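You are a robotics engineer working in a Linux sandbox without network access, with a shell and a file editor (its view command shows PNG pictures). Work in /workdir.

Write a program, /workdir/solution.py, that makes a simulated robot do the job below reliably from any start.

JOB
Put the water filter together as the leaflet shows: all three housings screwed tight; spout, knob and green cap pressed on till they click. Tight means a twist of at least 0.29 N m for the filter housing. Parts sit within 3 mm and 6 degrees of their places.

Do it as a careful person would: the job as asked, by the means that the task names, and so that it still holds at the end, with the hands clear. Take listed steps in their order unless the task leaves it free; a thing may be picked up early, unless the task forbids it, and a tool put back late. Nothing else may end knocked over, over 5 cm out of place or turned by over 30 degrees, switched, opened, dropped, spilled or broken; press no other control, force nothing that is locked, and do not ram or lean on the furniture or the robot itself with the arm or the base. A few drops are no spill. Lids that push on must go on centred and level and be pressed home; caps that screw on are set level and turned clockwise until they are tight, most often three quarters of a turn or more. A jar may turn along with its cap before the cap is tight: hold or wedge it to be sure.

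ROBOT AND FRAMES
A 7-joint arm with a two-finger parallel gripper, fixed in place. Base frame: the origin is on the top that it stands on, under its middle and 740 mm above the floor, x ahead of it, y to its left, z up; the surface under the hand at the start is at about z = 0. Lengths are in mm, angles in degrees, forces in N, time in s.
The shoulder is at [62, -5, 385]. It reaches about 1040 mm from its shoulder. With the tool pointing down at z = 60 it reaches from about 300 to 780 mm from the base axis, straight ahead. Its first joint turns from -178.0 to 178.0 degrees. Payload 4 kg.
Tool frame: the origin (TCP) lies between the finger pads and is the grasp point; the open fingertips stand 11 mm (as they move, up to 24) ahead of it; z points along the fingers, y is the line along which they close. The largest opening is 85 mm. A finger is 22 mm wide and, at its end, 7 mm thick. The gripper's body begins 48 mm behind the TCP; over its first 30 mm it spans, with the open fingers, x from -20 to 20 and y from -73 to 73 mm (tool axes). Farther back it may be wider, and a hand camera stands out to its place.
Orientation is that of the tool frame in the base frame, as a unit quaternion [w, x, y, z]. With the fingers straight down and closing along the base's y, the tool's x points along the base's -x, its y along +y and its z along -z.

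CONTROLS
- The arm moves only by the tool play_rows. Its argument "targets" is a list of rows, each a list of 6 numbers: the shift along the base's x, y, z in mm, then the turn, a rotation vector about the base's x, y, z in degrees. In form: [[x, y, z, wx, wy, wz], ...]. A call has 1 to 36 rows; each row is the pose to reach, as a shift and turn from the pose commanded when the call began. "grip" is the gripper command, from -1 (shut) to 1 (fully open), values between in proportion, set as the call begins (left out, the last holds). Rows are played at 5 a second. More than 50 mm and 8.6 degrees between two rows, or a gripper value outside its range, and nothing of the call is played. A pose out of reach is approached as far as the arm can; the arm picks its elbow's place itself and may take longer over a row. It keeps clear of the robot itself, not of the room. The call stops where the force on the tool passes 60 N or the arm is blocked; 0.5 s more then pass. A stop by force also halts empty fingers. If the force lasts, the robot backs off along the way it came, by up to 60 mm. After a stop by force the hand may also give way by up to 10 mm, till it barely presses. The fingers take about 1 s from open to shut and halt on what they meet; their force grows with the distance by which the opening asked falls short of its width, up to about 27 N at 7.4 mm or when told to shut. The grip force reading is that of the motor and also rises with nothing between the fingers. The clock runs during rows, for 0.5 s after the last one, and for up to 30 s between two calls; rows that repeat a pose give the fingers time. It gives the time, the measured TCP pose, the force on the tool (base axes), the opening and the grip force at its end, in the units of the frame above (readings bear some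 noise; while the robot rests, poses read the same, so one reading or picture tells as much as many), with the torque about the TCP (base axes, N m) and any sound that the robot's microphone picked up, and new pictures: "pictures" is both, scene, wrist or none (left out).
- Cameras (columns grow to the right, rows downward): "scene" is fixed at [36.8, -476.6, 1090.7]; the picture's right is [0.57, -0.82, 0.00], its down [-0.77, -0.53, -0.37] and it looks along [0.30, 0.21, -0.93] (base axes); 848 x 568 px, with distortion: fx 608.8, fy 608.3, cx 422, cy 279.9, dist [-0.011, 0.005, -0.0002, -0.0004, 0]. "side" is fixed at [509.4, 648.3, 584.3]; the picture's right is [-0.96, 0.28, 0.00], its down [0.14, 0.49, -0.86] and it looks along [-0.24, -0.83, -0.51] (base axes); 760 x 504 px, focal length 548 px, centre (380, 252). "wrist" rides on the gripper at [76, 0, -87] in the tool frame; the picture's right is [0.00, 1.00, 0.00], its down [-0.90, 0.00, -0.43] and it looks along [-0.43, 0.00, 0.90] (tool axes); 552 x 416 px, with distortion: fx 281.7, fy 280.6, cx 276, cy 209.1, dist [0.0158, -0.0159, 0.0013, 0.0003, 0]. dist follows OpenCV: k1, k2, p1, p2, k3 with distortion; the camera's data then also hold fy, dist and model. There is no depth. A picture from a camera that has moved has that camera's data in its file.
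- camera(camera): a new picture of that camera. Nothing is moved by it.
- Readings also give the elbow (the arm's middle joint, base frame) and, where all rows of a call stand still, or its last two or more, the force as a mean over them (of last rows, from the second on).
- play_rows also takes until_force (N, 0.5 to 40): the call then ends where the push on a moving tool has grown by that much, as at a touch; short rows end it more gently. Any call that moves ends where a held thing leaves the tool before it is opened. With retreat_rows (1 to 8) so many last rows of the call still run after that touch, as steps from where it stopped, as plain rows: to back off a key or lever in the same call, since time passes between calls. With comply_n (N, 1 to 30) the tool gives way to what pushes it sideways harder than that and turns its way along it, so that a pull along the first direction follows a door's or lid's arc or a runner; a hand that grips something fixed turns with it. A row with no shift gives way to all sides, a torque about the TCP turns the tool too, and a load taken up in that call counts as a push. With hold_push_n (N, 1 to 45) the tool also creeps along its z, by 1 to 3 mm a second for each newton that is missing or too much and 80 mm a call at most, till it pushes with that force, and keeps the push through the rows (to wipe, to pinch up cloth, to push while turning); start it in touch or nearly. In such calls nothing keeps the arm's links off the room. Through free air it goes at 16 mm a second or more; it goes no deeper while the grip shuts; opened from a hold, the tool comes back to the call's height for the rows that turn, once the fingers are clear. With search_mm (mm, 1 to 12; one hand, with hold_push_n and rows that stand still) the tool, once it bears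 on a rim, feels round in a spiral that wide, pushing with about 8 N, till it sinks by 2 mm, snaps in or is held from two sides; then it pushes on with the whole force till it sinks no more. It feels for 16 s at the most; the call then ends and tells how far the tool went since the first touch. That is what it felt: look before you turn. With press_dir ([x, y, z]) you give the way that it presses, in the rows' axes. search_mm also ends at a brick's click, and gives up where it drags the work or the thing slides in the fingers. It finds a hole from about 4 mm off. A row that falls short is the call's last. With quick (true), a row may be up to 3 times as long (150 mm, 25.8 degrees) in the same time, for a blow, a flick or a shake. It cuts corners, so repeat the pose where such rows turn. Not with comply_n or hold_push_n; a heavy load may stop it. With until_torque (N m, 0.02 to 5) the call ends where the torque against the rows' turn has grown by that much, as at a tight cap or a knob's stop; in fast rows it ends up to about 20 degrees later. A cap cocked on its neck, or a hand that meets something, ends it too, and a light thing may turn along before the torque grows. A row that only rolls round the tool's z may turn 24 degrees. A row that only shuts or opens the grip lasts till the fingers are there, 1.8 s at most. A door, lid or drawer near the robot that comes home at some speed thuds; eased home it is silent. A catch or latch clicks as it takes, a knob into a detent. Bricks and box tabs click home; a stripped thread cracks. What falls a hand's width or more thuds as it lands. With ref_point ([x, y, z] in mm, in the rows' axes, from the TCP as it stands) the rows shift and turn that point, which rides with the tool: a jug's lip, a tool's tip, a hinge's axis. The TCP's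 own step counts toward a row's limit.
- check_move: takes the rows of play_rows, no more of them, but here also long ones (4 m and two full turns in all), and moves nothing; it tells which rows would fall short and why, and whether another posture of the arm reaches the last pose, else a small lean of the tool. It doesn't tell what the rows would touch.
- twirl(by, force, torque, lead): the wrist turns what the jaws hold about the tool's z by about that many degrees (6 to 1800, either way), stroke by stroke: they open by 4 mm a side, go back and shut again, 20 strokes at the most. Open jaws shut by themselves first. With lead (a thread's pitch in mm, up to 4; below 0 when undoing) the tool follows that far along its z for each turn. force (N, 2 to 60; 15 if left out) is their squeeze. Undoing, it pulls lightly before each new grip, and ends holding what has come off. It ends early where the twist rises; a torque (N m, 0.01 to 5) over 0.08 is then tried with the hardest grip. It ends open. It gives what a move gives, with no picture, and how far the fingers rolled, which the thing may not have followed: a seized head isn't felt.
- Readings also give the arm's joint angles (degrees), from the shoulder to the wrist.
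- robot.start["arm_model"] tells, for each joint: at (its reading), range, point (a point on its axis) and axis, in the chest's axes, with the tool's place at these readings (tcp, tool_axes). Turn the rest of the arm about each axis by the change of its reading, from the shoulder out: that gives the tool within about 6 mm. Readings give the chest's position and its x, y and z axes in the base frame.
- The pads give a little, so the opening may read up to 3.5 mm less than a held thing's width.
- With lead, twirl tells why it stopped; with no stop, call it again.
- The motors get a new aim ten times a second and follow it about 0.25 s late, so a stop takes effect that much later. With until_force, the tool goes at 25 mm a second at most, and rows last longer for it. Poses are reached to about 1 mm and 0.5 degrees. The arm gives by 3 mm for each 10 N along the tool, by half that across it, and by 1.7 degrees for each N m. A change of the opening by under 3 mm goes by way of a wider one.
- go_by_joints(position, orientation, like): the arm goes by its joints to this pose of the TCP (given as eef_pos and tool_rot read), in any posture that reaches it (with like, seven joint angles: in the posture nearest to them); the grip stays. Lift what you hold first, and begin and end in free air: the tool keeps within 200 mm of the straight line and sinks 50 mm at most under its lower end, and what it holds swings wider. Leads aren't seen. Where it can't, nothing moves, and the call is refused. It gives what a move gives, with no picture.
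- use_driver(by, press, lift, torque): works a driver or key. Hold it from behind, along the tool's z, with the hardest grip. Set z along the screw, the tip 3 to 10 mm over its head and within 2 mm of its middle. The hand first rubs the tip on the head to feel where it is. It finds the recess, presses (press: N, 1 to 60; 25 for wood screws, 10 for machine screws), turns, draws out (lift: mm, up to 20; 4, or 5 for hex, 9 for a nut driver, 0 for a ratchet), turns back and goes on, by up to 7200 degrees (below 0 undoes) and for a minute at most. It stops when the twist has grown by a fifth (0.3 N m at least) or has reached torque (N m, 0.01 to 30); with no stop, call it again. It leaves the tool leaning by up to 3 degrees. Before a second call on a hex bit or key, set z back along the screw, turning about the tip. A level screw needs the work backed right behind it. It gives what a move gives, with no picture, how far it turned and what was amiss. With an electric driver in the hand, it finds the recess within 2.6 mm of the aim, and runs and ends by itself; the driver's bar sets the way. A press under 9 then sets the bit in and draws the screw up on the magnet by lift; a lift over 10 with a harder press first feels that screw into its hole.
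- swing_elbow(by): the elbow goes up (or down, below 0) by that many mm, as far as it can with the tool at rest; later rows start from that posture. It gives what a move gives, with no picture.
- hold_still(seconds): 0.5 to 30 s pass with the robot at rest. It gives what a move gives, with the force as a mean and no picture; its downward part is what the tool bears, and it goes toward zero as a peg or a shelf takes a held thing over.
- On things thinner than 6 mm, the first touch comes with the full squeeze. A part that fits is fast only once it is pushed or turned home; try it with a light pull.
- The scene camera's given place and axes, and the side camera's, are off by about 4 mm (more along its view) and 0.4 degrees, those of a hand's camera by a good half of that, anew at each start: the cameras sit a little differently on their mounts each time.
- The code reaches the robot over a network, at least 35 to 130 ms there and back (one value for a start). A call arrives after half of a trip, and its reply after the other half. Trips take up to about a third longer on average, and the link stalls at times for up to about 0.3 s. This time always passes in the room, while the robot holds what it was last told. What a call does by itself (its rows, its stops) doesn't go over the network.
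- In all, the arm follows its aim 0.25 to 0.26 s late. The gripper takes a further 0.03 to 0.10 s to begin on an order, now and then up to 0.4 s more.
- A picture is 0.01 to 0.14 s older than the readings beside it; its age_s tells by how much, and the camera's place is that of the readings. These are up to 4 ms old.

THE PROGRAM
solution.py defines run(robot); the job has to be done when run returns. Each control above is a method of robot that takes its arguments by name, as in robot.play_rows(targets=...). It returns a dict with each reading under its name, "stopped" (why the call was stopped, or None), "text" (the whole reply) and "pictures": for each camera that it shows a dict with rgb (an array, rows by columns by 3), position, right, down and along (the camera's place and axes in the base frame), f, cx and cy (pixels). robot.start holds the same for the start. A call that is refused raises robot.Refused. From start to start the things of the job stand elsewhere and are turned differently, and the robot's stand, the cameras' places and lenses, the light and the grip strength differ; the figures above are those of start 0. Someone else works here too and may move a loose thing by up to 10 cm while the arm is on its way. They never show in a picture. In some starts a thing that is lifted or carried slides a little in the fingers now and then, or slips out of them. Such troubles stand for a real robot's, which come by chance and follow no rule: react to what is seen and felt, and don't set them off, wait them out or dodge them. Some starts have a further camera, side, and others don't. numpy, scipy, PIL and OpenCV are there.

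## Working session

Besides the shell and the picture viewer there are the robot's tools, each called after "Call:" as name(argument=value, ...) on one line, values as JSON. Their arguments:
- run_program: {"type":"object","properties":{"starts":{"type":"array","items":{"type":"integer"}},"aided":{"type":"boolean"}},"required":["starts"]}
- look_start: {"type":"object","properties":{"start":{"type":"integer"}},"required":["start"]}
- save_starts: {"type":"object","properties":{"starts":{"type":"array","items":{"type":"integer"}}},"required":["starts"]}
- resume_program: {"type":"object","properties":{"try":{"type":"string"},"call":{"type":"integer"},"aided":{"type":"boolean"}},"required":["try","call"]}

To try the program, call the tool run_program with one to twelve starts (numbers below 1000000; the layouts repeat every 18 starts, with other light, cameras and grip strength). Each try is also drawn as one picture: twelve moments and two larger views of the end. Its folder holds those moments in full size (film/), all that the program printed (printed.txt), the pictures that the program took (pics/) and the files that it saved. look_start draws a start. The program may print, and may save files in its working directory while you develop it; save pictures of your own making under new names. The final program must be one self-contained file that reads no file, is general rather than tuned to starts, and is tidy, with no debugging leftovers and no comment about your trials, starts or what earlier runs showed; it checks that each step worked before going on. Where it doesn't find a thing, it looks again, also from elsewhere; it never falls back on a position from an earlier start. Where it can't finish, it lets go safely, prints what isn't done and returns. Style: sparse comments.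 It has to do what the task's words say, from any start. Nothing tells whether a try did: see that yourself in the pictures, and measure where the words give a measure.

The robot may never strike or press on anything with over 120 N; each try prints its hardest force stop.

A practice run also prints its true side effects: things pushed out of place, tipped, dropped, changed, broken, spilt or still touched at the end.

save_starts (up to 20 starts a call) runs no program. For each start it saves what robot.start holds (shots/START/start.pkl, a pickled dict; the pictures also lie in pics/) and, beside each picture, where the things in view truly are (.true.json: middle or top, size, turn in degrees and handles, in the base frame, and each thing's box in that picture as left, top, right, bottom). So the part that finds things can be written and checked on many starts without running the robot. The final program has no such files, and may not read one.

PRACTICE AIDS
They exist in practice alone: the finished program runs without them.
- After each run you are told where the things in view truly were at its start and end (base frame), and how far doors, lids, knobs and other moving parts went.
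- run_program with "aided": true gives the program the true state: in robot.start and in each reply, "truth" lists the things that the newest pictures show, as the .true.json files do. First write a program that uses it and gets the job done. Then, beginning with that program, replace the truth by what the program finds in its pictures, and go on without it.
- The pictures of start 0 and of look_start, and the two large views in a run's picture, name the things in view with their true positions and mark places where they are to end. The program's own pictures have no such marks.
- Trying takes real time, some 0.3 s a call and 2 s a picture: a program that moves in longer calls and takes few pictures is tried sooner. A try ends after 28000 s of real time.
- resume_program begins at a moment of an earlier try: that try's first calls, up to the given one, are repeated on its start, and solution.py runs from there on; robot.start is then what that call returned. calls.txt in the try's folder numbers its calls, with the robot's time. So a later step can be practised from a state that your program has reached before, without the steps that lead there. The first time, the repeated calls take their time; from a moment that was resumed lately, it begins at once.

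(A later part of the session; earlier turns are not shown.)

```bash
cd /workdir && cat src/90_job.py
```

```text
# ---------------------------------------------------------------- handling the parts

YAWS = np.arange(0, 360, 10)
NO_GOOD = 1e4
Grasp = collections.namedtuple('Grasp', 'cost T posture opening hold')


class Handler(Looker):
    """Picks parts up, carries them and puts them down."""

    def ease(self, poses, width, opening, rise, but):
        """What it costs to work at each of the tool poses, coming from rise above them, and the postures there."""
        scene, arm = self.scene, self.arm
        cost, postures = np.full(len(poses), NO_GOOD), np.zeros((len(poses), 7))
        tilt = np.degrees(np.arccos(np.clip(-poses[:, 2, 2], -1, 1)))
        good = (tilt < 56) & (np.abs(poses[:, 2, 1]) < 0.2)
        good[good] = room_to_spare(hand_spheres(width), poses[good], scene.floors()) > 0.3
        poses, solids = poses[good], scene.solids(but) + ROBOT_BODY
        if not len(poses):
            return cost, postures
        low, spare = arm.solve(poses)
        high, spare_high = arm.solve(shift(z=rise) @ poses, low)
        spare = np.minimum(spare, spare_high)
        room, free = (np.min([room_to_spare(hand_spheres(gap, care), shift(z=up) @ poses, solids)
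                              for gap, up in states], 0)
                      for care, states in ((0.3, [(width, 0), (opening, 0), (opening, rise / 3)]),
                                           (1.0, [(opening, 4), (opening, rise)])))
        links = np.minimum(*(arm.room(q, scene.solids(but)) for q in (low, high)))
        free = np.minimum(free, links)
        cost[good] = (tilt[good] + 60 * np.abs(poses[:, 2, 1]) + 2 * np.maximum(15 - spare, 0)
                      + 0.02 * np.abs(low - self.joints).max(1)
                      + 8 * np.maximum(2.5 - room, 0) + 8 * np.maximum(6 - free, 0) + 0.2 * np.maximum(25 - free, 0)
                      + NO_GOOD * ((spare < 0) | (np.minimum(room, links) < 0.4)))
        postures[good] = low
        return cost, postures

    def plan_grasp(self, part, goals, entry):
        """The best grasp on a part with which it can also be put at one of the goals, if there is any."""
        kind, best = part.kind, Grasp(NO_GOOD / 2, None, None, None, None)
        upright = max(lean_of(part.T), lean_of(goals[0])) < 8
        pitches = np.arange(-45, 46, 7.5) if upright else np.arange(-180, 180, 7.5)
        sides, spins = ((0, 180, 90, 270), [0]) if kind is SPOUT else ([0], YAWS)
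        turns = np.array([pointing(side, pitch) for side in sides for pitch in pitches])
        spins = np.array([turn(Z, spin) for spin in spins])
        for rank, (height, depth, *across) in enumerate(kind.grips):
            if best.cost <= 20 * rank:
                break
            tools = np.concatenate([shift(z=height) @ turns @ shift(x, 0, depth - fingertip(kind.width))
                                    for x in np.outer(across, [1, -1]).ravel().tolist() or [0]])
            tools = tools[room_to_spare(hand_spheres(kind.width + 4, 0.3), tools, kind.blocks) > 0.5]
            there = self.ease((goals[:, None] @ tools).reshape(-1, 4, 4), kind.width, kind.width + 8, entry + 25, part)
            there = there[0].reshape(len(goals), -1).min(0) + 20 * rank
            if kind is SPOUT:
                there += 60 * (tools[:, 0, 0] > 0.5)  # The arch would hide the foot from the camera.
            tools, there = tools[there < NO_GOOD / 2], there[there < NO_GOOD / 2]
            poses = (part.T @ spins[:, None] @ tools).reshape(-1, 4, 4)
            failures = part.failures(poses)
            for extra, spread in ((0, 16), (25, 8)):
                if len(tools) and best.cost > extra + there.min():
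                    cost, postures = self.ease(poses, kind.width, kind.width + spread, 60, part)
                    cost += np.tile(there, len(spins)) + extra + 50 * failures + NO_GOOD * (failures > 2)
                    k = cost.argmin()
                    if cost[k] < best.cost:
                        best = Grasp(cost[k], poses[k], postures[k], kind.width + spread, inv(tools[k % len(tools)]))
        return None if best.T is None else best

    def above(self, T, posture, height):
        T = shift(z=height) @ T
        self.go(T, self.arm.solve(T, posture)[0][0])

    def gripping(self, kind):
        return max(kind.width - 6, self.opening + 0.6) < self.gap < kind.width + 4

    def take_hold(self, part, grasp):
        kind, scene = part.kind, self.scene
        self.grip(grasp.opening)
        top = apply(part.T, kind.points)[:, 2].max()
        self.above(grasp.T, grasp.posture, top + 22 - apply(grasp.T, Z * fingertip(grasp.opening))[2])
        view = self.picture()
        fit = Fit([view], kind, part.T, (3, 3, 0, 0, 0, 3 * (lean_of(part.T) % 175 > 20)), scene.screens(part),
                  shift(*part.middle), (10, 6, 3, 2))
        self.debug('hover', part, fit, [view])
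        if fit.score < 0.4:
            part.lost = True
            raise Trouble(f'the {kind.name} is not where it was')
        T = fit.T @ inv(part.T) @ grasp.T
        part.T = fit.T
        self.line(shift(z=self.aim[2, 3] - T[2, 3]) @ T)
        part.lost = True
        part.failed_grasps.append(T)
        if self.touch(shift(z=3) @ T, 6, 5):
            raise Trouble(f'the fingers met something beside the {kind.name}')
        self.settle(T)
        flat = kind is RING and room_to_spare(hand_spheres(kind.width), T, scene.floors())[0] < 2.5
        if flat:  # Only fingertips that touch the floor catch it, and a hard squeeze would pop it out.
            self.grip(kind.width + 5)
            self.lower(T, 3, 5, 0.6)
        self.grip(kind.width - 2.3 if flat else 0)
        self.say('shut')
        if not self.gripping(kind):
            self.grip(grasp.opening)
            raise Trouble(f'the {kind.name} was missed')
        self.held, self.hold, part.lost = part, grasp.hold, False

    def draw_out(self):
        """Draws the held part out from under whatever overhangs it."""
        solids, spheres = self.scene.solids(self.held), self.spheres() * [1, 1, 1, 1, 0]

        def room(d, spheres):
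            poses = [shift(*d + up * Z) @ self.aim for up in (15, 30, 45)] + [shift(*d / 2 + 8 * Z) @ self.aim]
            return room_to_spare(spheres, poses, solids).min()

        if lean_of(self.held.T) > 45 and room(np.zeros(3), spheres[-len(self.held.kind.points):]) < -3:
            self.touch(shift(*max(circle(45, 3, 16), key=lambda d: room(d, spheres))) @ self.aim, 6, 4)

    def pick(self, part, grasp):
        self.take_hold(part, grasp)
        self.draw_out()
        if BASE_BLOCKS[0].at(self.scene.base).distance(part.middle * [1, 1, 0]) > 0:
            self.rise(45, 15)
        elif self.touch(shift(z=110 if part.kind is HOUSING else 45) @ self.aim, 9, 4):
            self.line(grasp.T, 5)
            self.release()
            part.lost = True
            raise Trouble(f'the {part.kind.name} is stuck on the base')
        part.failed_grasps.clear()

    def measure_hold(self, view):
        """Sees whether the part has slid in the fingers, and takes note of it. Tells whether it has."""
        kind, T = self.held.kind, self.pose @ self.hold
        if not self.gripping(kind):
            raise Trouble(f'the {kind.name} slipped out of the fingers')
        pads = self.pose @ shift(z=fingertip(kind.width) - 8)
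        offsets = grid((-14, 14.1), (-14, 24.1), 2).reshape(-1, 3) @ pads[:3, [0, 2, 1]].T
        squat = kind in (CAP, KNOB, STOPPER)  # Their lean does not show, and pressing rights it.
        leeway = (2, 0.4, 1) if squat else (2, 0.4, 1, 3, 4) if kind is RING else (3, 0.4, 3, 0.5, 3)
        fits = []
        for angle in [0] if squat else np.arange(-30, 31, 3):
            turned = pads @ turn(Y, angle) @ inv(pads) @ T
            like = likeness([view], kind, turned, offsets, ()) - 0.004 * np.linalg.norm(offsets, axis=1)
            fits += [Fit([view], kind, guess, leeway, axes=pads, reaches=(12, 8, 5, 3, 2))
                     for guess in (turned, shift(*offsets[like.argmax()]) @ turned)]
        slid = max(fits, key=lambda fit: fit.score + 0.3 * likeness([view], kind, fit.T, np.zeros((1, 3)), ())[0]
                   - 0.002 * angle_between(fit.T[:3, 2], T[:3, 2])
                   - 0.012 * np.linalg.norm(apply(fit.T @ inv(T), pads[:3, 3]) - pads[:3, 3]))
        same = Fit([view], kind, T, (0.3, 0.3, 0.3, 0.2, 0.2), axes=pads, reaches=(3, 2))
        self.debug('held', self.held, slid, [view], f'same {same.score:.2f}')
        way = np.linalg.norm(apply(slid.T - T, kind.points), axis=1).max()
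        if slid.score < same.score + 0.12 or way < (1.2 if kind is RING else 2.5):
            return False
        self.hold = inv(self.pose) @ slid.T
        self.say(f'SLID {np.round((slid.T - T)[:3, 3], 1)}')
        return True

    def carry(self, goals, height, slack=0):
        """Brings the held part over one of the goals. Gives the tool pose that puts it there, and a view."""
        part, kind = self.held, self.held.kind
        for _ in range(4):
            poses = goals @ inv(self.hold)
            cost, postures = self.ease(shift(z=slack) @ poses, kind.width, kind.width + 8, height - slack, part)
            if cost.min() > NO_GOOD / 2:
                raise NoWay(f'the {kind.name} is held awkwardly')
            self.above(poses[cost.argmin()], postures[cost.argmin()], height)
            view = self.picture()
            if not self.measure_hold(view):
                return poses[cost.argmin()], view
        raise Trouble(f'the {kind.name} keeps sliding in the fingers')

    def lower(self, T, force, beyond, step):
        """Lowers the tool until it pushes with that force. Gives its height over T."""
        self.touch(shift(z=T[2, 3] - beyond - self.aim[2, 3]) @ self.aim, force, step)
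        self.say(f'lowered {force}: {np.round((self.pose - T)[:3, 3], 1)}')
        return self.pose[2, 3] - T[2, 3]

    def lead_in(self, T, entry):
        """Lowers the held part onto a peg or into a hole, feeling for it if need be. Tells whether it went in."""
        self.settle(shift(z=entry + 4) @ T)
        height = self.lower(T, 3, 1, 1.2)
        if 0.55 * entry < height < entry + 3.5:
            self.play([self.aim] * 8, hold_push_n=8, search_mm=4, press_dir=[0, 0, -1])
            self.aim = self.pose
            height = self.pose[2, 3] - T[2, 3]
            self.say(f'felt: {np.round((self.pose - T)[:3, 3], 1)}')
        return height < 0.55 * entry

    def release(self):
        part, self.held = self.held, None
        part.T = self.pose @ self.hold
        self.grip(part.kind.width + 8)
        if part.kind is SPOUT:
            self.line(self.aim @ shift(z=-60), 20)
        else:
            self.rise(45)

    def rests(self, part, *turns, away=None):
        """Poses at a free spot for a part turned in these ways."""
        kind = part.kind
        if kind is SPOUT and lean_of(turns[0]) < 1:
            return np.array([shift(*self.scene.stand[:3, 3]) @ turn(Z, yaw) for yaw in YAWS])
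        spot = shift(*self.scene.free_spot(part, self.arm.foot, away))
        return np.array([spot @ turn(Z, yaw) @ grounded(kind, T, Z * kind.height / 2) for T in turns for yaw in YAWS])

    def beds(self, part):
        """Poses on its side at a free spot, from which a part is easily stood up."""
        kind = part.kind
        goals = self.rests(part, *(turn(X if kind is SPOUT else Y, lean) for lean in (90, -90)), away=part)
        tools = np.array([shift(z=kind.height / 2) @ pointing(side, 45) @ shift(z=-fingertip(kind.width))
                          for side in (0, 90, 180, 270)])
        cost = self.ease((goals[:, None] @ tools).reshape(-1, 4, 4), kind.width, kind.width + 16, 60, part)[0]
        cost = cost.reshape(len(goals), -1).min(1)
        return goals[cost < cost.min() + 15]

    def set_down(self, goals):
        part = self.held
        T, _ = self.carry(goals, 38, 12)
        if part.kind is SPOUT and lean_of(goals[0]) < 1:
            if not self.lead_in(T, 20):
                self.rise(25)
                raise Trouble('the spout did not go onto its stand')
        else:
            self.lower(T, 3, 6, 2)
        self.release()
        part.upset = True
        self.inspect(part)

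    def move(self, part, goals):
        """Puts a loose part at one of the goals. Tells whether there was a way to."""
        grasp = self.plan_grasp(part, goals, 15)
        if grasp:
            self.say(f'MOVE {part.kind.name} from lean {lean_of(part.T):.0f} to {lean_of(goals[0]):.0f} cost {grasp.cost:.0f}')
            self.pick(part, grasp)
            self.set_down(goals)
        return grasp is not None

    def drag(self, part):
        """Draws a part a little way toward more room, with the shut fingertips on it. Tells whether there was a way."""
        scene, kind = self.scene, part.kind
        ways = circle(45, 0, 24)
        spot = scene.on_floor(part.middle[None])
        way = ways[sum(scene.crowding(spot + s * ways, part, self.arm.foot) for s in (0.3, 0.6, 1)).argmin()]
        thickness = kind.width if 50 < lean_of(part.T) < 130 else kind.height
        top = part.middle + Z * thickness / 2
        poses = np.array([shift(*top) @ pointing(yaw, tilt) @ shift(-7 * np.sign(tilt), 0, -fingertip(0) - 2)
                          for yaw in YAWS for tilt in range(-45, 46, 15)])
        cost, postures = self.ease(poses, 0, 0, 60, part)
        cost += self.ease(shift(*way) @ poses, 0, 0, 45, part)[0]
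        if cost.min() > NO_GOOD / 2 or top[2] > 70:
            return False
        self.say(f'DRAG {kind.name} {np.round(way)} cost {cost.min():.0f}')
        self.grip(0)
        self.above(poses[cost.argmin()], postures[cost.argmin()], 50)
        part.lost = part.upset = True
        self.lower(poses[cost.argmin()], 3, 25, 1.5)
        start = self.aim
        self.touch(shift(*way - 1.5 * Z * (kind is not RING)) @ self.aim, 12, 3)
        part.T = shift(*(self.aim - start)[:2, 3]) @ part.T
        self.rise(50)
        return True

    def rearrange(self, part):
        """Stands a part up, or lays it where that is easier, or clears the room around it."""
        moves = [(part, self.rests(part, HERE)), (part, self.beds(part))]
        moves += [(other, self.rests(other, HERE, away=part)) for other in self.scene.neighbours(part)
                  if other.kind not in (RING, SPOUT)]
        if not any(self.move(*move) for move in moves) and not self.drag(part):
            part.lost = True
            raise Trouble(f'the {part.kind.name} is out of reach')

    def put_aside(self):
        """Puts the held part down upright, or else as it is held."""
        part = self.held
        try:
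            self.set_down(self.rests(part, HERE))
        except NoWay:
            self.set_down(self.rests(part, self.aim @ self.hold))


# ---------------------------------------------------------------- the job

class Seat:
    """Where a part's foot is put on the base, from how far above that it is led in, and how far it sinks afterwards."""

    def __init__(self, kind, x, y, z, entry, push=0, clicks=False, sink=0):
        self.kind, self.place, self.entry = kind, shift(x, y, z), entry
        self.push, self.clicks, self.sink = push, clicks, sink

    def goals(self, base):
        return np.array([base @ self.place @ turn(Z, yaw) for yaw in ([0] if self.kind is SPOUT else YAWS)])

    def home(self, base):
        return base @ self.place @ shift(z=-self.sink)

    def perches(self, base):
        """Poses in which a part may have stuck on its way home; a ring may hang on the rim of its neck."""
        if self.kind is RING:
            return [self.home(base) @ turn(Z, yaw) @ shift(27) @ turn(Y, 14) @ shift(-25) for yaw in range(0, 360, 45)]
        return [shift(z=up) @ self.home(base) for up in (4, 8)]


SEATS = [Seat(CAP, -65, -44, DECK, 9, 17, True), Seat(KNOB, 122, -36, DECK, 10, 17, True),
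         *(Seat(RING, *neck, DECK + 6.5, 6, sink=6.5) for neck in NECKS),
         *(Seat(kind, *neck, DECK, 18, 10) for kind, neck in zip(CARTRIDGES, NECKS)),
         *(Seat(STOPPER, *neck, 125.3, 7, 12) for neck in NECKS),
         *(Seat(HOUSING, *neck, 52, 90, 4, sink=7.5) for neck in NECKS),
         Seat(SPOUT, 126, 30, DECK, 18, 17, True)]


def upright_over(T, yaw):
    """The tool pose in which a housing at T is screwed."""
    height, depth = HOUSING.grips[0]
    return shift(*T[:3, 3]) @ shift(z=height) @ pointing(yaw) @ shift(z=depth - fingertip(HOUSING.width))


class Fitter(Handler):
    """Fits the parts in the leaflet's order."""

    def open_seats(self):
        taken = [part.seat for part in self.scene.parts] if self.scene else []
        return [seat for seat in SEATS if seat not in taken]

    def base_has_moved(self, seat, view):
        scene = self.scene
        fit = Fit([view], BASE, scene.base, (3, 3, 0, 0, 0, 1.5), scene.screens(BASE), reaches=(10, 6, 3, 2))
        self.debug('base', None, fit, [view])
        return fit.seen > 0.12 and (fit.score < 0.5 or np.linalg.norm(apply(fit.T - scene.base, seat.place[:3, 3])) > 2)

    def press(self, seat, T):
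        """Presses the held part down, and tells whether it went home."""
        height = self.lower(T, seat.push, 14, 0.6)
        if seat.kind in (CAP, KNOB):
            self.release()
            if self.sound != 'snap':
                self.poke(seat)
        return self.sound == 'snap' if seat.clicks else -5 < height < 0.55 * seat.entry

    def poke(self, seat):
        """Presses on a cap or knob with the shut fingertips, as it may slide in their grip before it clicks."""
        self.grip(0)
        edge = -np.clip(200 * self.aim[2, 0], -10, 10)
        top = apply(seat.home(self.scene.base), Z * seat.kind.height)
        T = shift(*top - apply(self.aim, (edge, 0, fingertip(0)))) @ self.aim
        self.line(shift(z=10) @ T, 10)
        self.lower(T, 22, 16, 0.8)
        self.rise(45)

    def press_on(self, seat, T):
        """Leads the held part in and presses it home. Tells whether that worked."""
        self.sound = None
        return self.lead_in(T, seat.entry) and self.press(seat, T)

    def set_on_neck(self, T):
        """Lowers a housing over its cartridge. Tells whether it came down onto the neck."""
        if self.touch(shift(z=12) @ T, 4, 3):
            return False
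        self.settle(shift(z=7) @ T)
        return self.lower(T, 4, 6, 1) < 4.5

    def screw_down(self, part, seat):
        """Screws a housing that stands on its neck tight."""
        self.held = None
        part.T, part.lost, part.upset = self.scene.base @ seat.place, True, True
        self.grip(HOUSING.width + 12)
        T = upright_over(part.T, heading(-self.aim[:3, 0]))
        self.line(T, 10)
        self.settle(T)
        for _ in range(4):
            self.twirl(part, by=720, torque=0.4, lead=3)
            if self.stopped:
                break
        tight = 'torque asked for' in self.stopped
        if tight and part.turned < 600:  # Tight too soon: it is cocked.
            self.twirl(part, by=-part.turned - 180, lead=-3)
            tight, part.turned = False, 0
        self.grip(HOUSING.width + 12)
        self.rise(45)
        if not tight:
            raise Trouble('a housing did not come tight')

    def twirl(self, part, **options):
        self.note(self.robot.twirl(force=25, **options))
        self.aim = self.pose
        part.turned += self.reply['fingers rolled']
        self.say(f'twirl: {np.round(self.pose[:3, 3], 1)} {self.reply.get("fingers rolled")} q4 {self.joints[3]}')

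    def insert(self, seat):
        """Puts the held part on its seat."""
        part, kind, scene = self.held, seat.kind, self.scene
        part.turned = 0
        for attempt in range(3):
            T, view = self.carry(seat.goals(scene.base), seat.entry + 20, 4 * (kind is RING))
            if attempt == 1 or self.base_has_moved(seat, view):
                self.measure_base(seat.place[0, 3] / 2)
                T, view = self.carry(seat.goals(scene.base), seat.entry + 20, 4 * (kind is RING))
            if kind is RING:
                self.settle(shift(z=seat.entry + 4) @ T)
                self.lower(T, 3, 0, 1.5)
                return
            if self.set_on_neck(T) if kind is HOUSING else self.press_on(seat, T):
                return
            if not self.held:
                part.lost = part.upset = True
                break
            self.rise(T[2, 3] + seat.entry + 20 - self.aim[2, 3], 15)
        self.review()
        raise Trouble(f'the {kind.name} did not go on')

    def finish(self, part, seat):
        """Screws the part tight or lets go of it, and sees that it sits right."""
        kind, scene = part.kind, self.scene
        self.sound = None
        if kind is HOUSING:
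            self.screw_down(part, seat)
        elif self.held:
            self.release()
        part.T, part.seat, part.lost, part.upset = seat.home(scene.base), seat, False, False
        views = self.measure_base(seat.place[0, 3] / 2) if kind is HOUSING else [self.picture()]
        sits = self.sits(part, views) or self.sits(part, self.look_round(part.middle, 230, 0.6))
        if self.sound == 'pop' or not sits:
            part.seat, part.lost, part.upset = None, True, True
            raise Trouble(f'the {kind.name} does not sit right')
        if not self.open_seats():
            self.review()

    def sits(self, part, views):
        kind, screens = part.kind, self.scene.screens(part)
        leeway = (1, 1, 1, 2, 2, 0) if kind is RING else (1, 1, 2, 0, 0, 3 * (kind is SPOUT))
        fit = Fit(views, kind, part.T, leeway, screens)
        self.debug('seated', part, fit, views)
        if kind is RING and any(Fit(views, kind, T, leeway, screens).score > fit.score
                                for T in part.seat.perches(self.scene.base)):
            self.say('COCKED')
            return False
        off = inv(part.T) @ fit.T
        return fit.score > 0.4 and np.linalg.norm(off[:3, 3]) < 2.7 and np.linalg.norm(rotvec(off[:3, :3])) < 5

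    def on_seat(self, part):
        """The seat that a loose part is at, if any."""
        return next((seat for seat in self.open_seats() if seat.kind is part.kind and np.linalg.norm(
            (self.scene.base @ seat.place)[:2, 3] - part.middle[:2]) < 20), None)

    def look_for(self, part):
        """Finds a lost part, which may have stayed on its seat or on its stand."""
        scene, seat = self.scene, self.on_seat(part)
        self.grip(85)
        if seat:
            part.T = seat.home(scene.base)
            if self.inspect(part, seat.perches(scene.base)):
                return
        elif part.kind is SPOUT:
            last, part.T = part.T, scene.stand
            if self.inspect(part):
                return
            part.T, part.upset = last, True
        self.find_again(part)

    def elbow_room(self, shifts):
        """How far the elbow can still bend over the nearest housing, with the base shifted by each of the shifts."""
        poses = [shift(*d) @ upright_over(seat.home(self.scene.base), 0)
                 for d in shifts for seat in SEATS if seat.kind is HOUSING]
        return self.arm.high[3] - self.arm.solve(poses)[0][:, 3].reshape(len(shifts), -1).max(1)

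    def slide_base(self):
        """Slides the base outward by its middle neck, so that the hand can stand upright on every housing."""
        scene = self.scene
        self.measure_base()
        footprint = apply(scene.base, grid((-155, 156), (-65, 86), 10, 10).reshape(-1, 3))

        def meets(d, solids):
            return any(solid.distance(footprint + d).min() < min(8, solid.distance(footprint).min() - 1)
                       for solid in solids)

        shifts = grid((-100, 101), (-100, 101), 4).reshape(-1, 3)
        shifts = sorted(shifts[self.elbow_room(shifts) > 2.4], key=np.linalg.norm)
        d = next((d for d in shifts if not meets(d, scene.fixtures(BASE))), None)
        if d is None:
            raise Hopeless('the base stands too near the robot')
        for part in scene.parts:
            if meets(d, part.solids()):
                scene.base = shift(*d) @ scene.base
                goals = self.rests(part, HERE)
                scene.base = shift(*-d) @ scene.base
                if not self.move(part, goals):
                    raise Trouble(f'the {part.kind.name} is in the way of the base')
                return
        self.drag_base(d)

    def drag_base(self, d):
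        scene = self.scene
        neck = Part(NECK, scene.base @ shift(*NECKS[1], DECK))
        grasp = self.plan_grasp(neck, np.array([neck.T]), 15)
        if not grasp:
            raise Hopeless('the base cannot be gripped')
        self.say(f'SLIDE {d} cost {grasp.cost:.0f} {np.round(grasp.posture)} tilt {lean_of(grasp.T):.0f} {self.arm.room(self.arm.solve(shift(*d) @ grasp.T, grasp.posture)[0], scene.solids())}')
        self.take_hold(neck, grasp)
        self.touch(shift(*d + 8 * unit(d)) @ self.aim, 35, 3)  # The arm gives under the friction.
        self.say(f'slid {np.round((self.pose - grasp.T)[:3, 3], 1)}')
        scene.move_base(shift(*(self.pose - grasp.T)[:2, 3]) @ scene.base)
        self.release()
        self.measure_base()

    def advance(self, seat):
        """Fits a part to the seat, or else does something toward that."""
        scene = self.scene
        for part in scene.parts:
            if part.lost:
                return self.look_for(part)
        if seat is SEATS[0] and self.elbow_room([np.zeros(3)])[0] < 1.3:
            return self.slide_base()
        goals = seat.goals(scene.base)
        loose = [part for part in scene.parts if part.kind is seat.kind and not part.seat]
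        part = loose[0]
        if len(loose) > 1:
            part = min(loose, key=lambda part: -NO_GOOD * (self.on_seat(part) is seat)
                       + (self.plan_grasp(part, goals, seat.entry) or [NO_GOOD])[0])
        if part.kind in (KNOB, STOPPER, SPOUT) and not part.upset and not self.inspect(part):
            raise Trouble(f'the {part.kind.name} is not where it was')
        if part.kind is SPOUT and lean_of(part.T) < 20 and part.T[2, 3] < DECK / 2:
            scene.stand = part.T
        off = inv(scene.base @ seat.place) @ part.T
        on = lean_of(off) < 8 and np.linalg.norm(off[:2, 3]) < 4 and off[2, 3] < 4.5
        if on and part.kind is RING:
            return self.finish(part, seat)
        if lean_of(part.T) < 50 and (grasp := self.plan_grasp(part, goals, seat.entry)):
            if on:
                self.take_hold(part, grasp)
                if part.kind is SPOUT:
                    self.line(part.T @ turn(Z, -heading(off[:3, 0])) @ inv(self.hold), 8)
                self.sound = None
                self.press(seat, self.aim)
            else:
                self.pick(part, grasp)
                self.insert(seat)
            return self.finish(part, seat)
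        self.rearrange(part)

    def recover(self):
        """Gets the hand free and empty."""
        part = self.held
        if part and self.gripping(part.kind) and 'left the tool' not in self.stopped:
            return self.put_aside()
        if part:
            part.T, part.lost, part.upset, self.held = self.pose @ self.hold, True, True, None
            self.note(self.robot.hold_still(seconds=2))
        self.aim = self.pose
        self.rise(max(0, min(80, 190 - self.aim[2, 3])))

    def work(self):
        troubled, tries = False, collections.Counter()
        while seats := self.open_seats():
            tries[seats[0]] += 1
            if tries[seats[0]] > 30:
                raise Hopeless(f'the {seats[0].kind.name} could not be fitted')
            try:
                if troubled:
                    self.recover()
                troubled = False
                if self.scene and self.scene.parts:
                    self.advance(seats[0])
                else:
                    self.survey()
            except (Trouble, self.robot.Refused) as trouble:
                print(f'Trying again, as {trouble}.')
                troubled = True

    def let_go(self):
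        """Puts down what is held, at worst straight below the hand."""
        for _ in range(2):
            with contextlib.suppress(Trouble, self.robot.Refused):
                return self.recover()
        with contextlib.suppress(Trouble, self.robot.Refused):
            if self.held:
                self.touch(shift(z=-self.aim[2, 3]) @ self.aim, 4, 4)
                self.release()

    def withdraw(self):
        with contextlib.suppress(Trouble, self.robot.Refused):
            if self.scene and self.scene.base is not None:
                self.look(apply(self.scene.base, Z * DECK), 450)


def run(robot):
    fitter = Fitter(robot)
    try:
        fitter.work()
    except Hopeless as reason:
        fitter.let_go()
        print(f'Giving up, as {reason}. Not fitted:', ', '.join(seat.kind.name for seat in fitter.open_seats()))
    else:
        print('The water filter is put together.')
    fitter.withdraw()
```

```bash
cd /workdir && ls runs/046_start10814/ runs/046_start10814/film; ls runs/046_start10814/pics | grep png | tail -32 | tr '\n' ' '
```

```text
runs/046_start10814/:
calls.txt
film
film.png
pics
printed.txt
solution.py

runs/046_start10814/film:
00_0s.png
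01_23s.png
02_89s.png
03_114s.png
04_145s.png
05_187s.png
06_261s.png
07_323s.png
08_402s.png
09_498s.png
10_691s.png
11_814s.png
306_wrist.png 308_wrist.png 310_wrist.png 314_wrist.png 326_wrist.png 335_wrist.png 337_wrist.png 339_wrist.png 341_wrist.png 347_wrist.png 353_wrist.png 367_wrist.png 369_wrist.png 371_wrist.png 373_wrist.png 375_wrist.png 378_wrist.png 380_wrist.png 382_wrist.png 385_wrist.png 388_wrist.png 390_wrist.png 392_wrist.png 394_wrist.png 396_wrist.png 398_wrist.png 401_wrist.png 404_wrist.png 407_wrist.png 410_wrist.png 412_wrist.png 416_wrist.png 
```

```bash
cd /workdir && python3 -c "
from PIL import Image
import glob
n=['347','353','367','369','371','373']
ims=[Image.open(f'runs/046_start10814/pics/{k}_wrist.png').convert('RGB') for k in n]
W,H=ims[0].size
m=Image.new('RGB',(W*3,H*2))
for i,im in enumerate(ims): m.paste(im,((i%3)*W,(i//3)*H))
m.save('/tmp/m10814.png')
"; cat src/80_look.py | sed -n 1,247p
```

```text
# ---------------------------------------------------------------- looking

CAMERA = shift(75.6, 0, -87.2) @ turn(Y, -25.48) @ turn(Z, 90)
SIGHT = unit(np.array([-0.26, 0, 0.966]))
WANTED = 3 * [HOUSING] + [MINERAL, CARBON] + 3 * [STOPPER] + [CAP, SEDIMENT, KNOB]


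class Looker(Mover):
    """Takes the pictures from which the scene is known."""

    def __init__(self, robot):
        super().__init__(robot)
        self.scene = None
        self.mount = HERE
        self.offsets = []
        self.held, self.hold = None, HERE

    def picture(self):
        picture = self.robot.camera(camera='wrist')['pictures']['wrist']
        self.pose = camera_pose(picture) @ inv(CAMERA)
        self.offsets.append(self.reply['eef_pos'] - self.pose[:3, 3])
        self.bias = np.median(self.offsets, 0)
        if self.held:
            self.held.T = self.pose @ self.hold
        view = View(picture, hand_solids(self.pose, self.gap))
        view.T = view.T @ self.mount
        return view

    def spheres(self):
        load = apply(self.hold, self.held.kind.points) if self.held else np.zeros((0, 3))
        return np.vstack([hand_spheres(self.gap), np.c_[load, np.full((len(load), 2), 3)]])

    def obstacles(self):
        last_seen = [solid for part in self.scene.parts if part.lost for solid in part.solids()]
        return self.scene.solids(self.held) + self.scene.floors() + last_seen

    def go(self, goal, posture):
        self.travel(goal, posture, self.spheres(), self.obstacles())

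    def look(self, point, distance, along=-Z, yaw=None):
        """A picture of the point from about that far, as nearly along that way as the arm can take it."""
        turns = np.array([turn(Z, a) @ turn(X, side) @ pointing(0, tilt) for a in range(-180, 180, 15)
                          for tilt in (-30, -15, 0, 15, 30, 45) for side in (0, 20, -20, 35, -35)])
        cost = np.degrees(np.arccos(np.clip(turns[:, :3, :3] @ SIGHT @ unit(along), -1, 1)))
        if yaw is not None:
            cost += np.abs(wrap(heading(-turns[:, :3, 0]) - yaw)) / 3
        solids, spheres = self.obstacles(), self.spheres()
        screens = [solid for solid in self.scene.screens(self.held) if solid.distance(point) > 12]
        for farther in (1, 1.3, 1.7):
            poses = shift(*point) @ turns @ shift(*-(CAMERA[:3, 3] + SIGHT * distance * farther))
            postures, spare = self.arm.solve(poses)
            good = spare > 0
            good[good] = np.minimum(room_to_spare(spheres, poses[good], solids + ROBOT_BODY),
                                    self.arm.room(postures[good], solids)) > 15
            order = (cost + 0.1 * np.abs(postures - self.joints).max(1)).argsort()
            for k in order[good[order]][:60]:
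                eye = apply(poses[k], CAMERA[:3, 3])
                if not any(solid.hides(point + circle(12, 0, 6), eye).any() for solid in screens):
                    with contextlib.suppress(NoWay):
                        self.go(poses[k], postures[k])
                        return [self.picture()]
        return []

    def look_round(self, point, distance, slant, turns=(0, -110), first=None):
        """Pictures of the point from several sides."""
        first = heading(self.aim[:3, 3] - point) if first is None else first
        ways = [apply(turn(Z, first + yaw), (-slant, 0, -1)) for yaw in turns]
        return [view for way in ways for view in self.look(point, distance, way, heading(way))]

    def find_room(self):
        """Finds the rack of rings, which tells where the trays, the walls and the leaflet are."""
        views = [View(picture) for name, picture in self.robot.start['pictures'].items() if name != 'wrist']
        plane, foot = grid((-500, 900), (-900, 900), 2, 14), self.arm.foot * [1, 1, 0]
        for azimuth in (heading(self.aim[:3, 3] - foot), 20, 55, -20, 85):
            T = shift(*foot) @ turn(Z, azimuth) @ shift(300, 0, 330) @ pointing(90)
            self.swing(T, self.arm.solve(T)[0][0])
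            views += [self.picture(), View(self.robot.camera(camera='scene')['pictures']['scene'])]
            score, room = max((row_of_three(view, plane, RED, 27, (19, 35), 81, ROBOT_BODY) for view in views),
                              key=lambda row: row[0])
            if score > 0.15:
                self.scene = Scene(room if apply(inv(room), foot)[0] < 0 else room @ turn(Z, 180))
                return
            views = []
        raise Hopeless('the rings were not found')

    def overview(self, x=110, distance=450):
        room = self.scene.room
        ys = sorted((50, -150, -340, -560, -780), key=lambda y: y * (apply(inv(room), self.aim[:3, 3])[1] < -365 or -1))
        yaws = heading(room[:3, 1]) + np.array([0, 180])
        return [view for y in ys for view in self.look(apply(room, (x, y, 0)), distance, yaw=min(
            yaws, key=lambda yaw: abs(wrap(yaw - heading(-self.aim[:3, 0])))))]

    def find_furnishings(self, views):
        scene = self.scene
        if not scene.place_room(views):
            return False
        areas = (BASE, (-20, 220), (-440, -240), 90), (TRAY, (20, 190), (-780, -580), 20)
        base, tray = (find_box(views, shape, apply(scene.room, grid(xs, ys, 6).reshape(-1, 3)),
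                               heading(scene.room[:3, 0]) + np.arange(-yaw, yaw + 1, 4), scene.screens(BASE))
                      for shape, xs, ys, yaw in areas)
        if not (is_there(views, BASE, base.T, ROBOT_BODY) and is_there(views, TRAY, tray.T, ROBOT_BODY)):
            return False
        scene.base, scene.trays[1:] = base.T, [tray.T]
        return True

    def calibrate(self, views):
        """Measures the base from several sides, and with it how the camera sits on the hand."""
        scene, first = self.scene, heading(-self.aim[:3, 0])
        for x, yaw in ((70, 0), (0, 180), (-70, 90), (0, -90)):
            views += self.look(apply(scene.base, (x, 0, DECK)), 270, yaw=first + yaw)
        fit = Fit(views, BASE, scene.base, (8, 8, 0, 0, 0, 4, *MOUNT), ROBOT_BODY)
        if fit.score < 0.6:
            raise Hopeless('the base could not be measured')
        scene.base, self.mount = fit.T, self.mount @ fit.mount
        for view in views:
            view.T = view.T @ fit.mount
        scene.place_room(views)
        scene.trays[1] = Fit(views, TRAY, scene.trays[1], (5, 5, 0, 0, 0, 2), scene.screens()).T

    def survey(self):
        self.find_room()
        views = self.overview()
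        if not self.find_furnishings(views):
            views += self.overview(30, 400)
            if not self.find_furnishings(views):
                raise Hopeless('the base and the trays were not found')
        self.calibrate(views)
        scene = self.scene
        scene.stand = scene.spout_stand()
        scene.parts = [Part(RING, scene.room @ shift(0, y, 12)) for y in (-81, 0, 81)] + [Part(SPOUT, scene.stand)]
        scene.parts += [Part(kind, scene.trays[kind in (HOUSING, CAP, KNOB)], lost=True) for kind in WANTED]
        for x in (0, 230, None):
            self.gather(views)
            if x is None or not any(part.lost for part in scene.parts):
                return
            views = views + self.overview(x, 380)

    def gather(self, views):
        """Gives the lost parts the places at which the views show them."""
        scene, fits = self.scene, {}
        for part in [part for part in scene.parts if part.lost]:
            if part.kind not in fits:
                fits[part.kind] = scene.candidates(part, views, scene.counter(3.5))
            for fit in fits[part.kind]:
                if part.lost and fit.worth > part.kind.doubt and scene.has_room(part, fit.T):
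                    part.T, part.lost = fit.T, False

    def measure_base(self, x=0.0):
        """Measures the base anew, and looks for it if it has been moved."""
        scene = self.scene
        point = apply(scene.base, (x, 0, DECK))
        views = self.look_round(point, 290, 0.35, (0, 180), heading(scene.base[:3, 1]))
        fit = Fit(views, BASE, scene.base, (5, 5, 0, 0, 0, 3), scene.screens(BASE), reaches=(10, 6, 3, 2))
        self.debug('base', None, fit, views)
        if fit.score < 0.55:
            wide = views + self.look_round(point, 450, 0.2)
            spots = scene.base[:3, 3] + grid((-120, 121), (-120, 121), 6).reshape(-1, 3)
            fit = find_box(wide, BASE, spots, heading(scene.base[:3, 0]) + np.arange(-44, 45, 4), ROBOT_BODY, (0,))
            if fit.score < 0.4:
                raise Trouble('the base was not found')
            scene.move_base(fit.T)
            views = self.look_round(apply(scene.base, (x, 0, DECK)), 290, 0.35, (0, 180), heading(scene.base[:3, 1]))
            fit = Fit(views, BASE, scene.base, (5, 5, 0, 0, 0, 3), scene.screens(BASE))
        scene.move_base(fit.T)
        return views

    def inspect(self, part, perches=()):
        """Looks closely at how a part lies, on a floor or at one of the perches. Tells whether it is there."""
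        kind, scene = part.kind, self.scene
        first = heading(part.T[:3, 0]) + 55 if kind is SPOUT else None
        part.lost = False
        views = self.look_round(part.middle, 175 + 0.5 * kind.height, 0.75, (0, -90, 180, 90), first)
        fit = max((scene.judge(part, views, T, ANY_WAY, (10, 6, 3, 2)) for T in [part.T, *perches]),
                  key=lambda fit: fit.worth)
        if views and kind is not SPOUT:
            spots = scene.around(part.middle, 12 + max(kind.height / 2, kind.mark[0]), 2)
            fit = next((new for new in scene.candidates(part, views, spots) if new.worth > fit.worth - 0.15), fit)
        if views and (kind is SPOUT or part.upset and fit.worth < 0.6):
            new = scene.propped(part, views, part.T if kind is SPOUT else fit.T)
            if new.worth > max(fit.worth + 0.1 * (kind is not SPOUT), 0.35) and scene.has_room(part, new.T):
                fit = new
        self.debug('inspect', part, fit, views)
        part.lost = fit.worth < kind.doubt
        if not part.lost:
            part.T = self.right_way_up(part, fit.T, views)
        return not part.lost

    def right_way_up(self, part, T, views):
        """Tells the ends of a part apart by the height of its head, by its hole, or else by how it lay before."""
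        kind, other = part.kind, flipped(part.kind, T)
        if kind is RING:
            T = T if T[2, 2] > 0 else T @ shift(z=4) @ turn(X, 180)
            spot = self.scene.on_floor(T[None, :3, 3])[0]
            return shift(*spot) if lean_of(T) < 3 and T[2, 3] - spot[2] < 3 else T
        if kind is STOPPER and abs(T[2, 2]) > 0.95:
            head = apply(T, [11 * Z])
            low = (head - self.scene.on_floor(head))[0, 2] < 8
            return T @ shift(z=22) @ turn(X, 180) if low == (T[2, 2] > 0) else T
        if kind in (CAP, KNOB) and part.upset:
            self.say(f'hole {hollowness(T, views):.2f} {hollowness(other, views):.2f}')
            return other if hollowness(other, views) > hollowness(T, views) else T
        return other if kind in CARTRIDGES and T[:3, 2] @ (part.T[:3, 2] + 2 * Z) < 0 else T

    def find_again(self, part):
        """Looks for a lost part near where it was, then all over the counter."""
        scene, kind = self.scene, part.kind
        last, refuted = part.T, []
        place = part.middle * [1, 1, 0]
        self.measure_base()
        views = self.look_round(place, 340, 0.3, (0, 120))
        for other in scene.others(part):
            self.doubt(other, views)
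        for stage, reach in enumerate((130, 200) if kind is SPOUT else (130, 300, None, None)):
            if stage == 1:
                part.upset, refuted = True, []
                views += self.look_round(place, 480, 0.4, (0, 120, 240))
            elif stage:
                views += self.overview(200 * (stage - 2), 420)
            spots = scene.around(place, reach, 3) if reach else scene.counter(3.5)
            for rank, fit in enumerate(scene.candidates(part, views, spots)[:4]):
                toppled = kind in CARTRIDGES and lean_of(fit.T) > 45  # Its foot is then the end that went less far.
                part.T = flipped(kind, fit.T) if toppled and (fit.T - last)[:2, 3] @ fit.T[:2, 2] < -45 else fit.T
                self.debug('again', part, fit, views)
                likely = fit.worth > 0.6 * kind.doubt or rank == 0 and part.upset
                if likely and all(np.linalg.norm(part.middle - p) > 15 for p in refuted):
                    refuted.append(part.middle)
                    if self.inspect(part):
                        return
        part.T = last
        raise Hopeless(f'the {kind.name} was not found')

    def doubt(self, part, views):
        """Takes a part for lost if the views do not show it, nor, for a fitted one, a closer look."""
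        scene = self.scene
        if scene.shows(part, views) or part.seat and scene.shows(part, self.look_round(part.middle, 230, 0.5)):
            return
        self.say(f'DOUBT {part.kind.name}')
        part.lost, part.upset, part.seat = True, part.upset or bool(part.seat), None

    def review(self):
        """Sees that what has been fitted is still on the base."""
        views = self.measure_base()
        for part in self.scene.parts:
            if part.seat:
                self.doubt(part, views)
```

View /tmp/m10814.png

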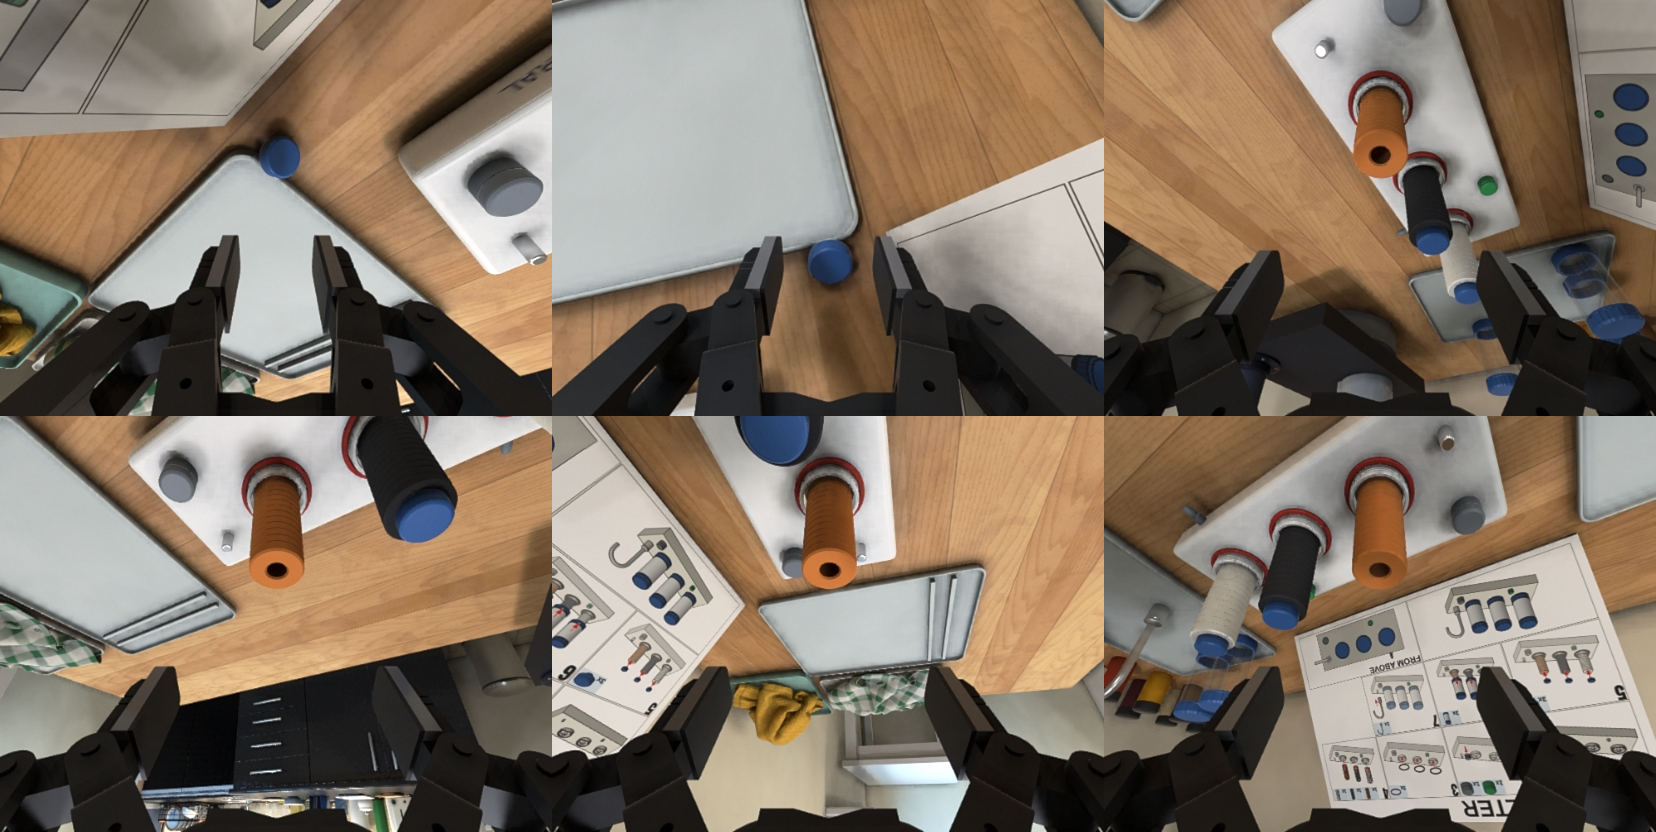

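View /workdir/runs/046_start10814/film/10_691s.png

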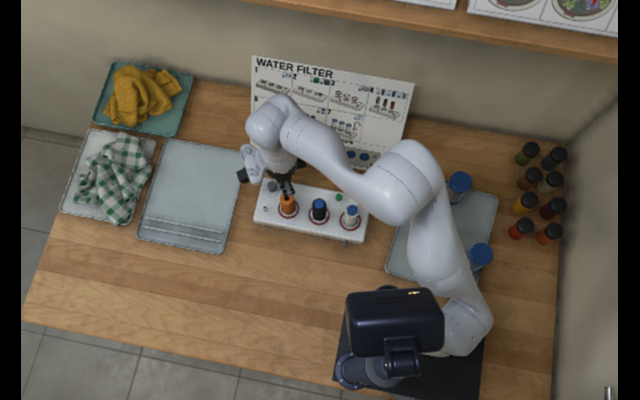

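```bash
cd /workdir && cat > solution.py <<'EOF'
def show(tag, r):
    print(tag, r.get('clock'), r.get('eef_pos'), r.get('tool_rot'), 'gap', r.get('finger_gap'), 'grip', r.get('grasp_force'), r.get('stopped'), r.get('heard'))
    for t in r.get('truth', []) or []:
        if 'stopper' in str(t.get('name', t)):
            print('   ', str(t)[:200])

def run(robot):
    show('start', robot.start)
    show('wrist', robot.camera(camera='wrist'))
    for k in range(3):
        show('still', robot.hold_still(seconds=1))
        show('wrist', robot.camera(camera='wrist'))
EOF
python3 - <<'EOF'
from PIL import Image
import glob,os
for run in ('045_start10810','046_start10811'):
    fs=sorted(glob.glob(f'/workdir/runs/{run}/pics/*_wrist.png'))
    fs=fs[-40:-4]
    W,H=276,208
    m=Image.new('RGB',(W*6,H*6))
    from PIL import ImageDraw
    for i,f in enumerate(fs):
        im=Image.open(f).convert('RGB').resize((W,H))
        ImageDraw.Draw(im).text((3,3),os.path.basename(f)[:3],fill=(255,255,0))
        m.paste(im,((i%6)*W,(i//6)*H))
    m.save(f'/tmp/{run}.png')
EOF
```

```text
(no output)
```

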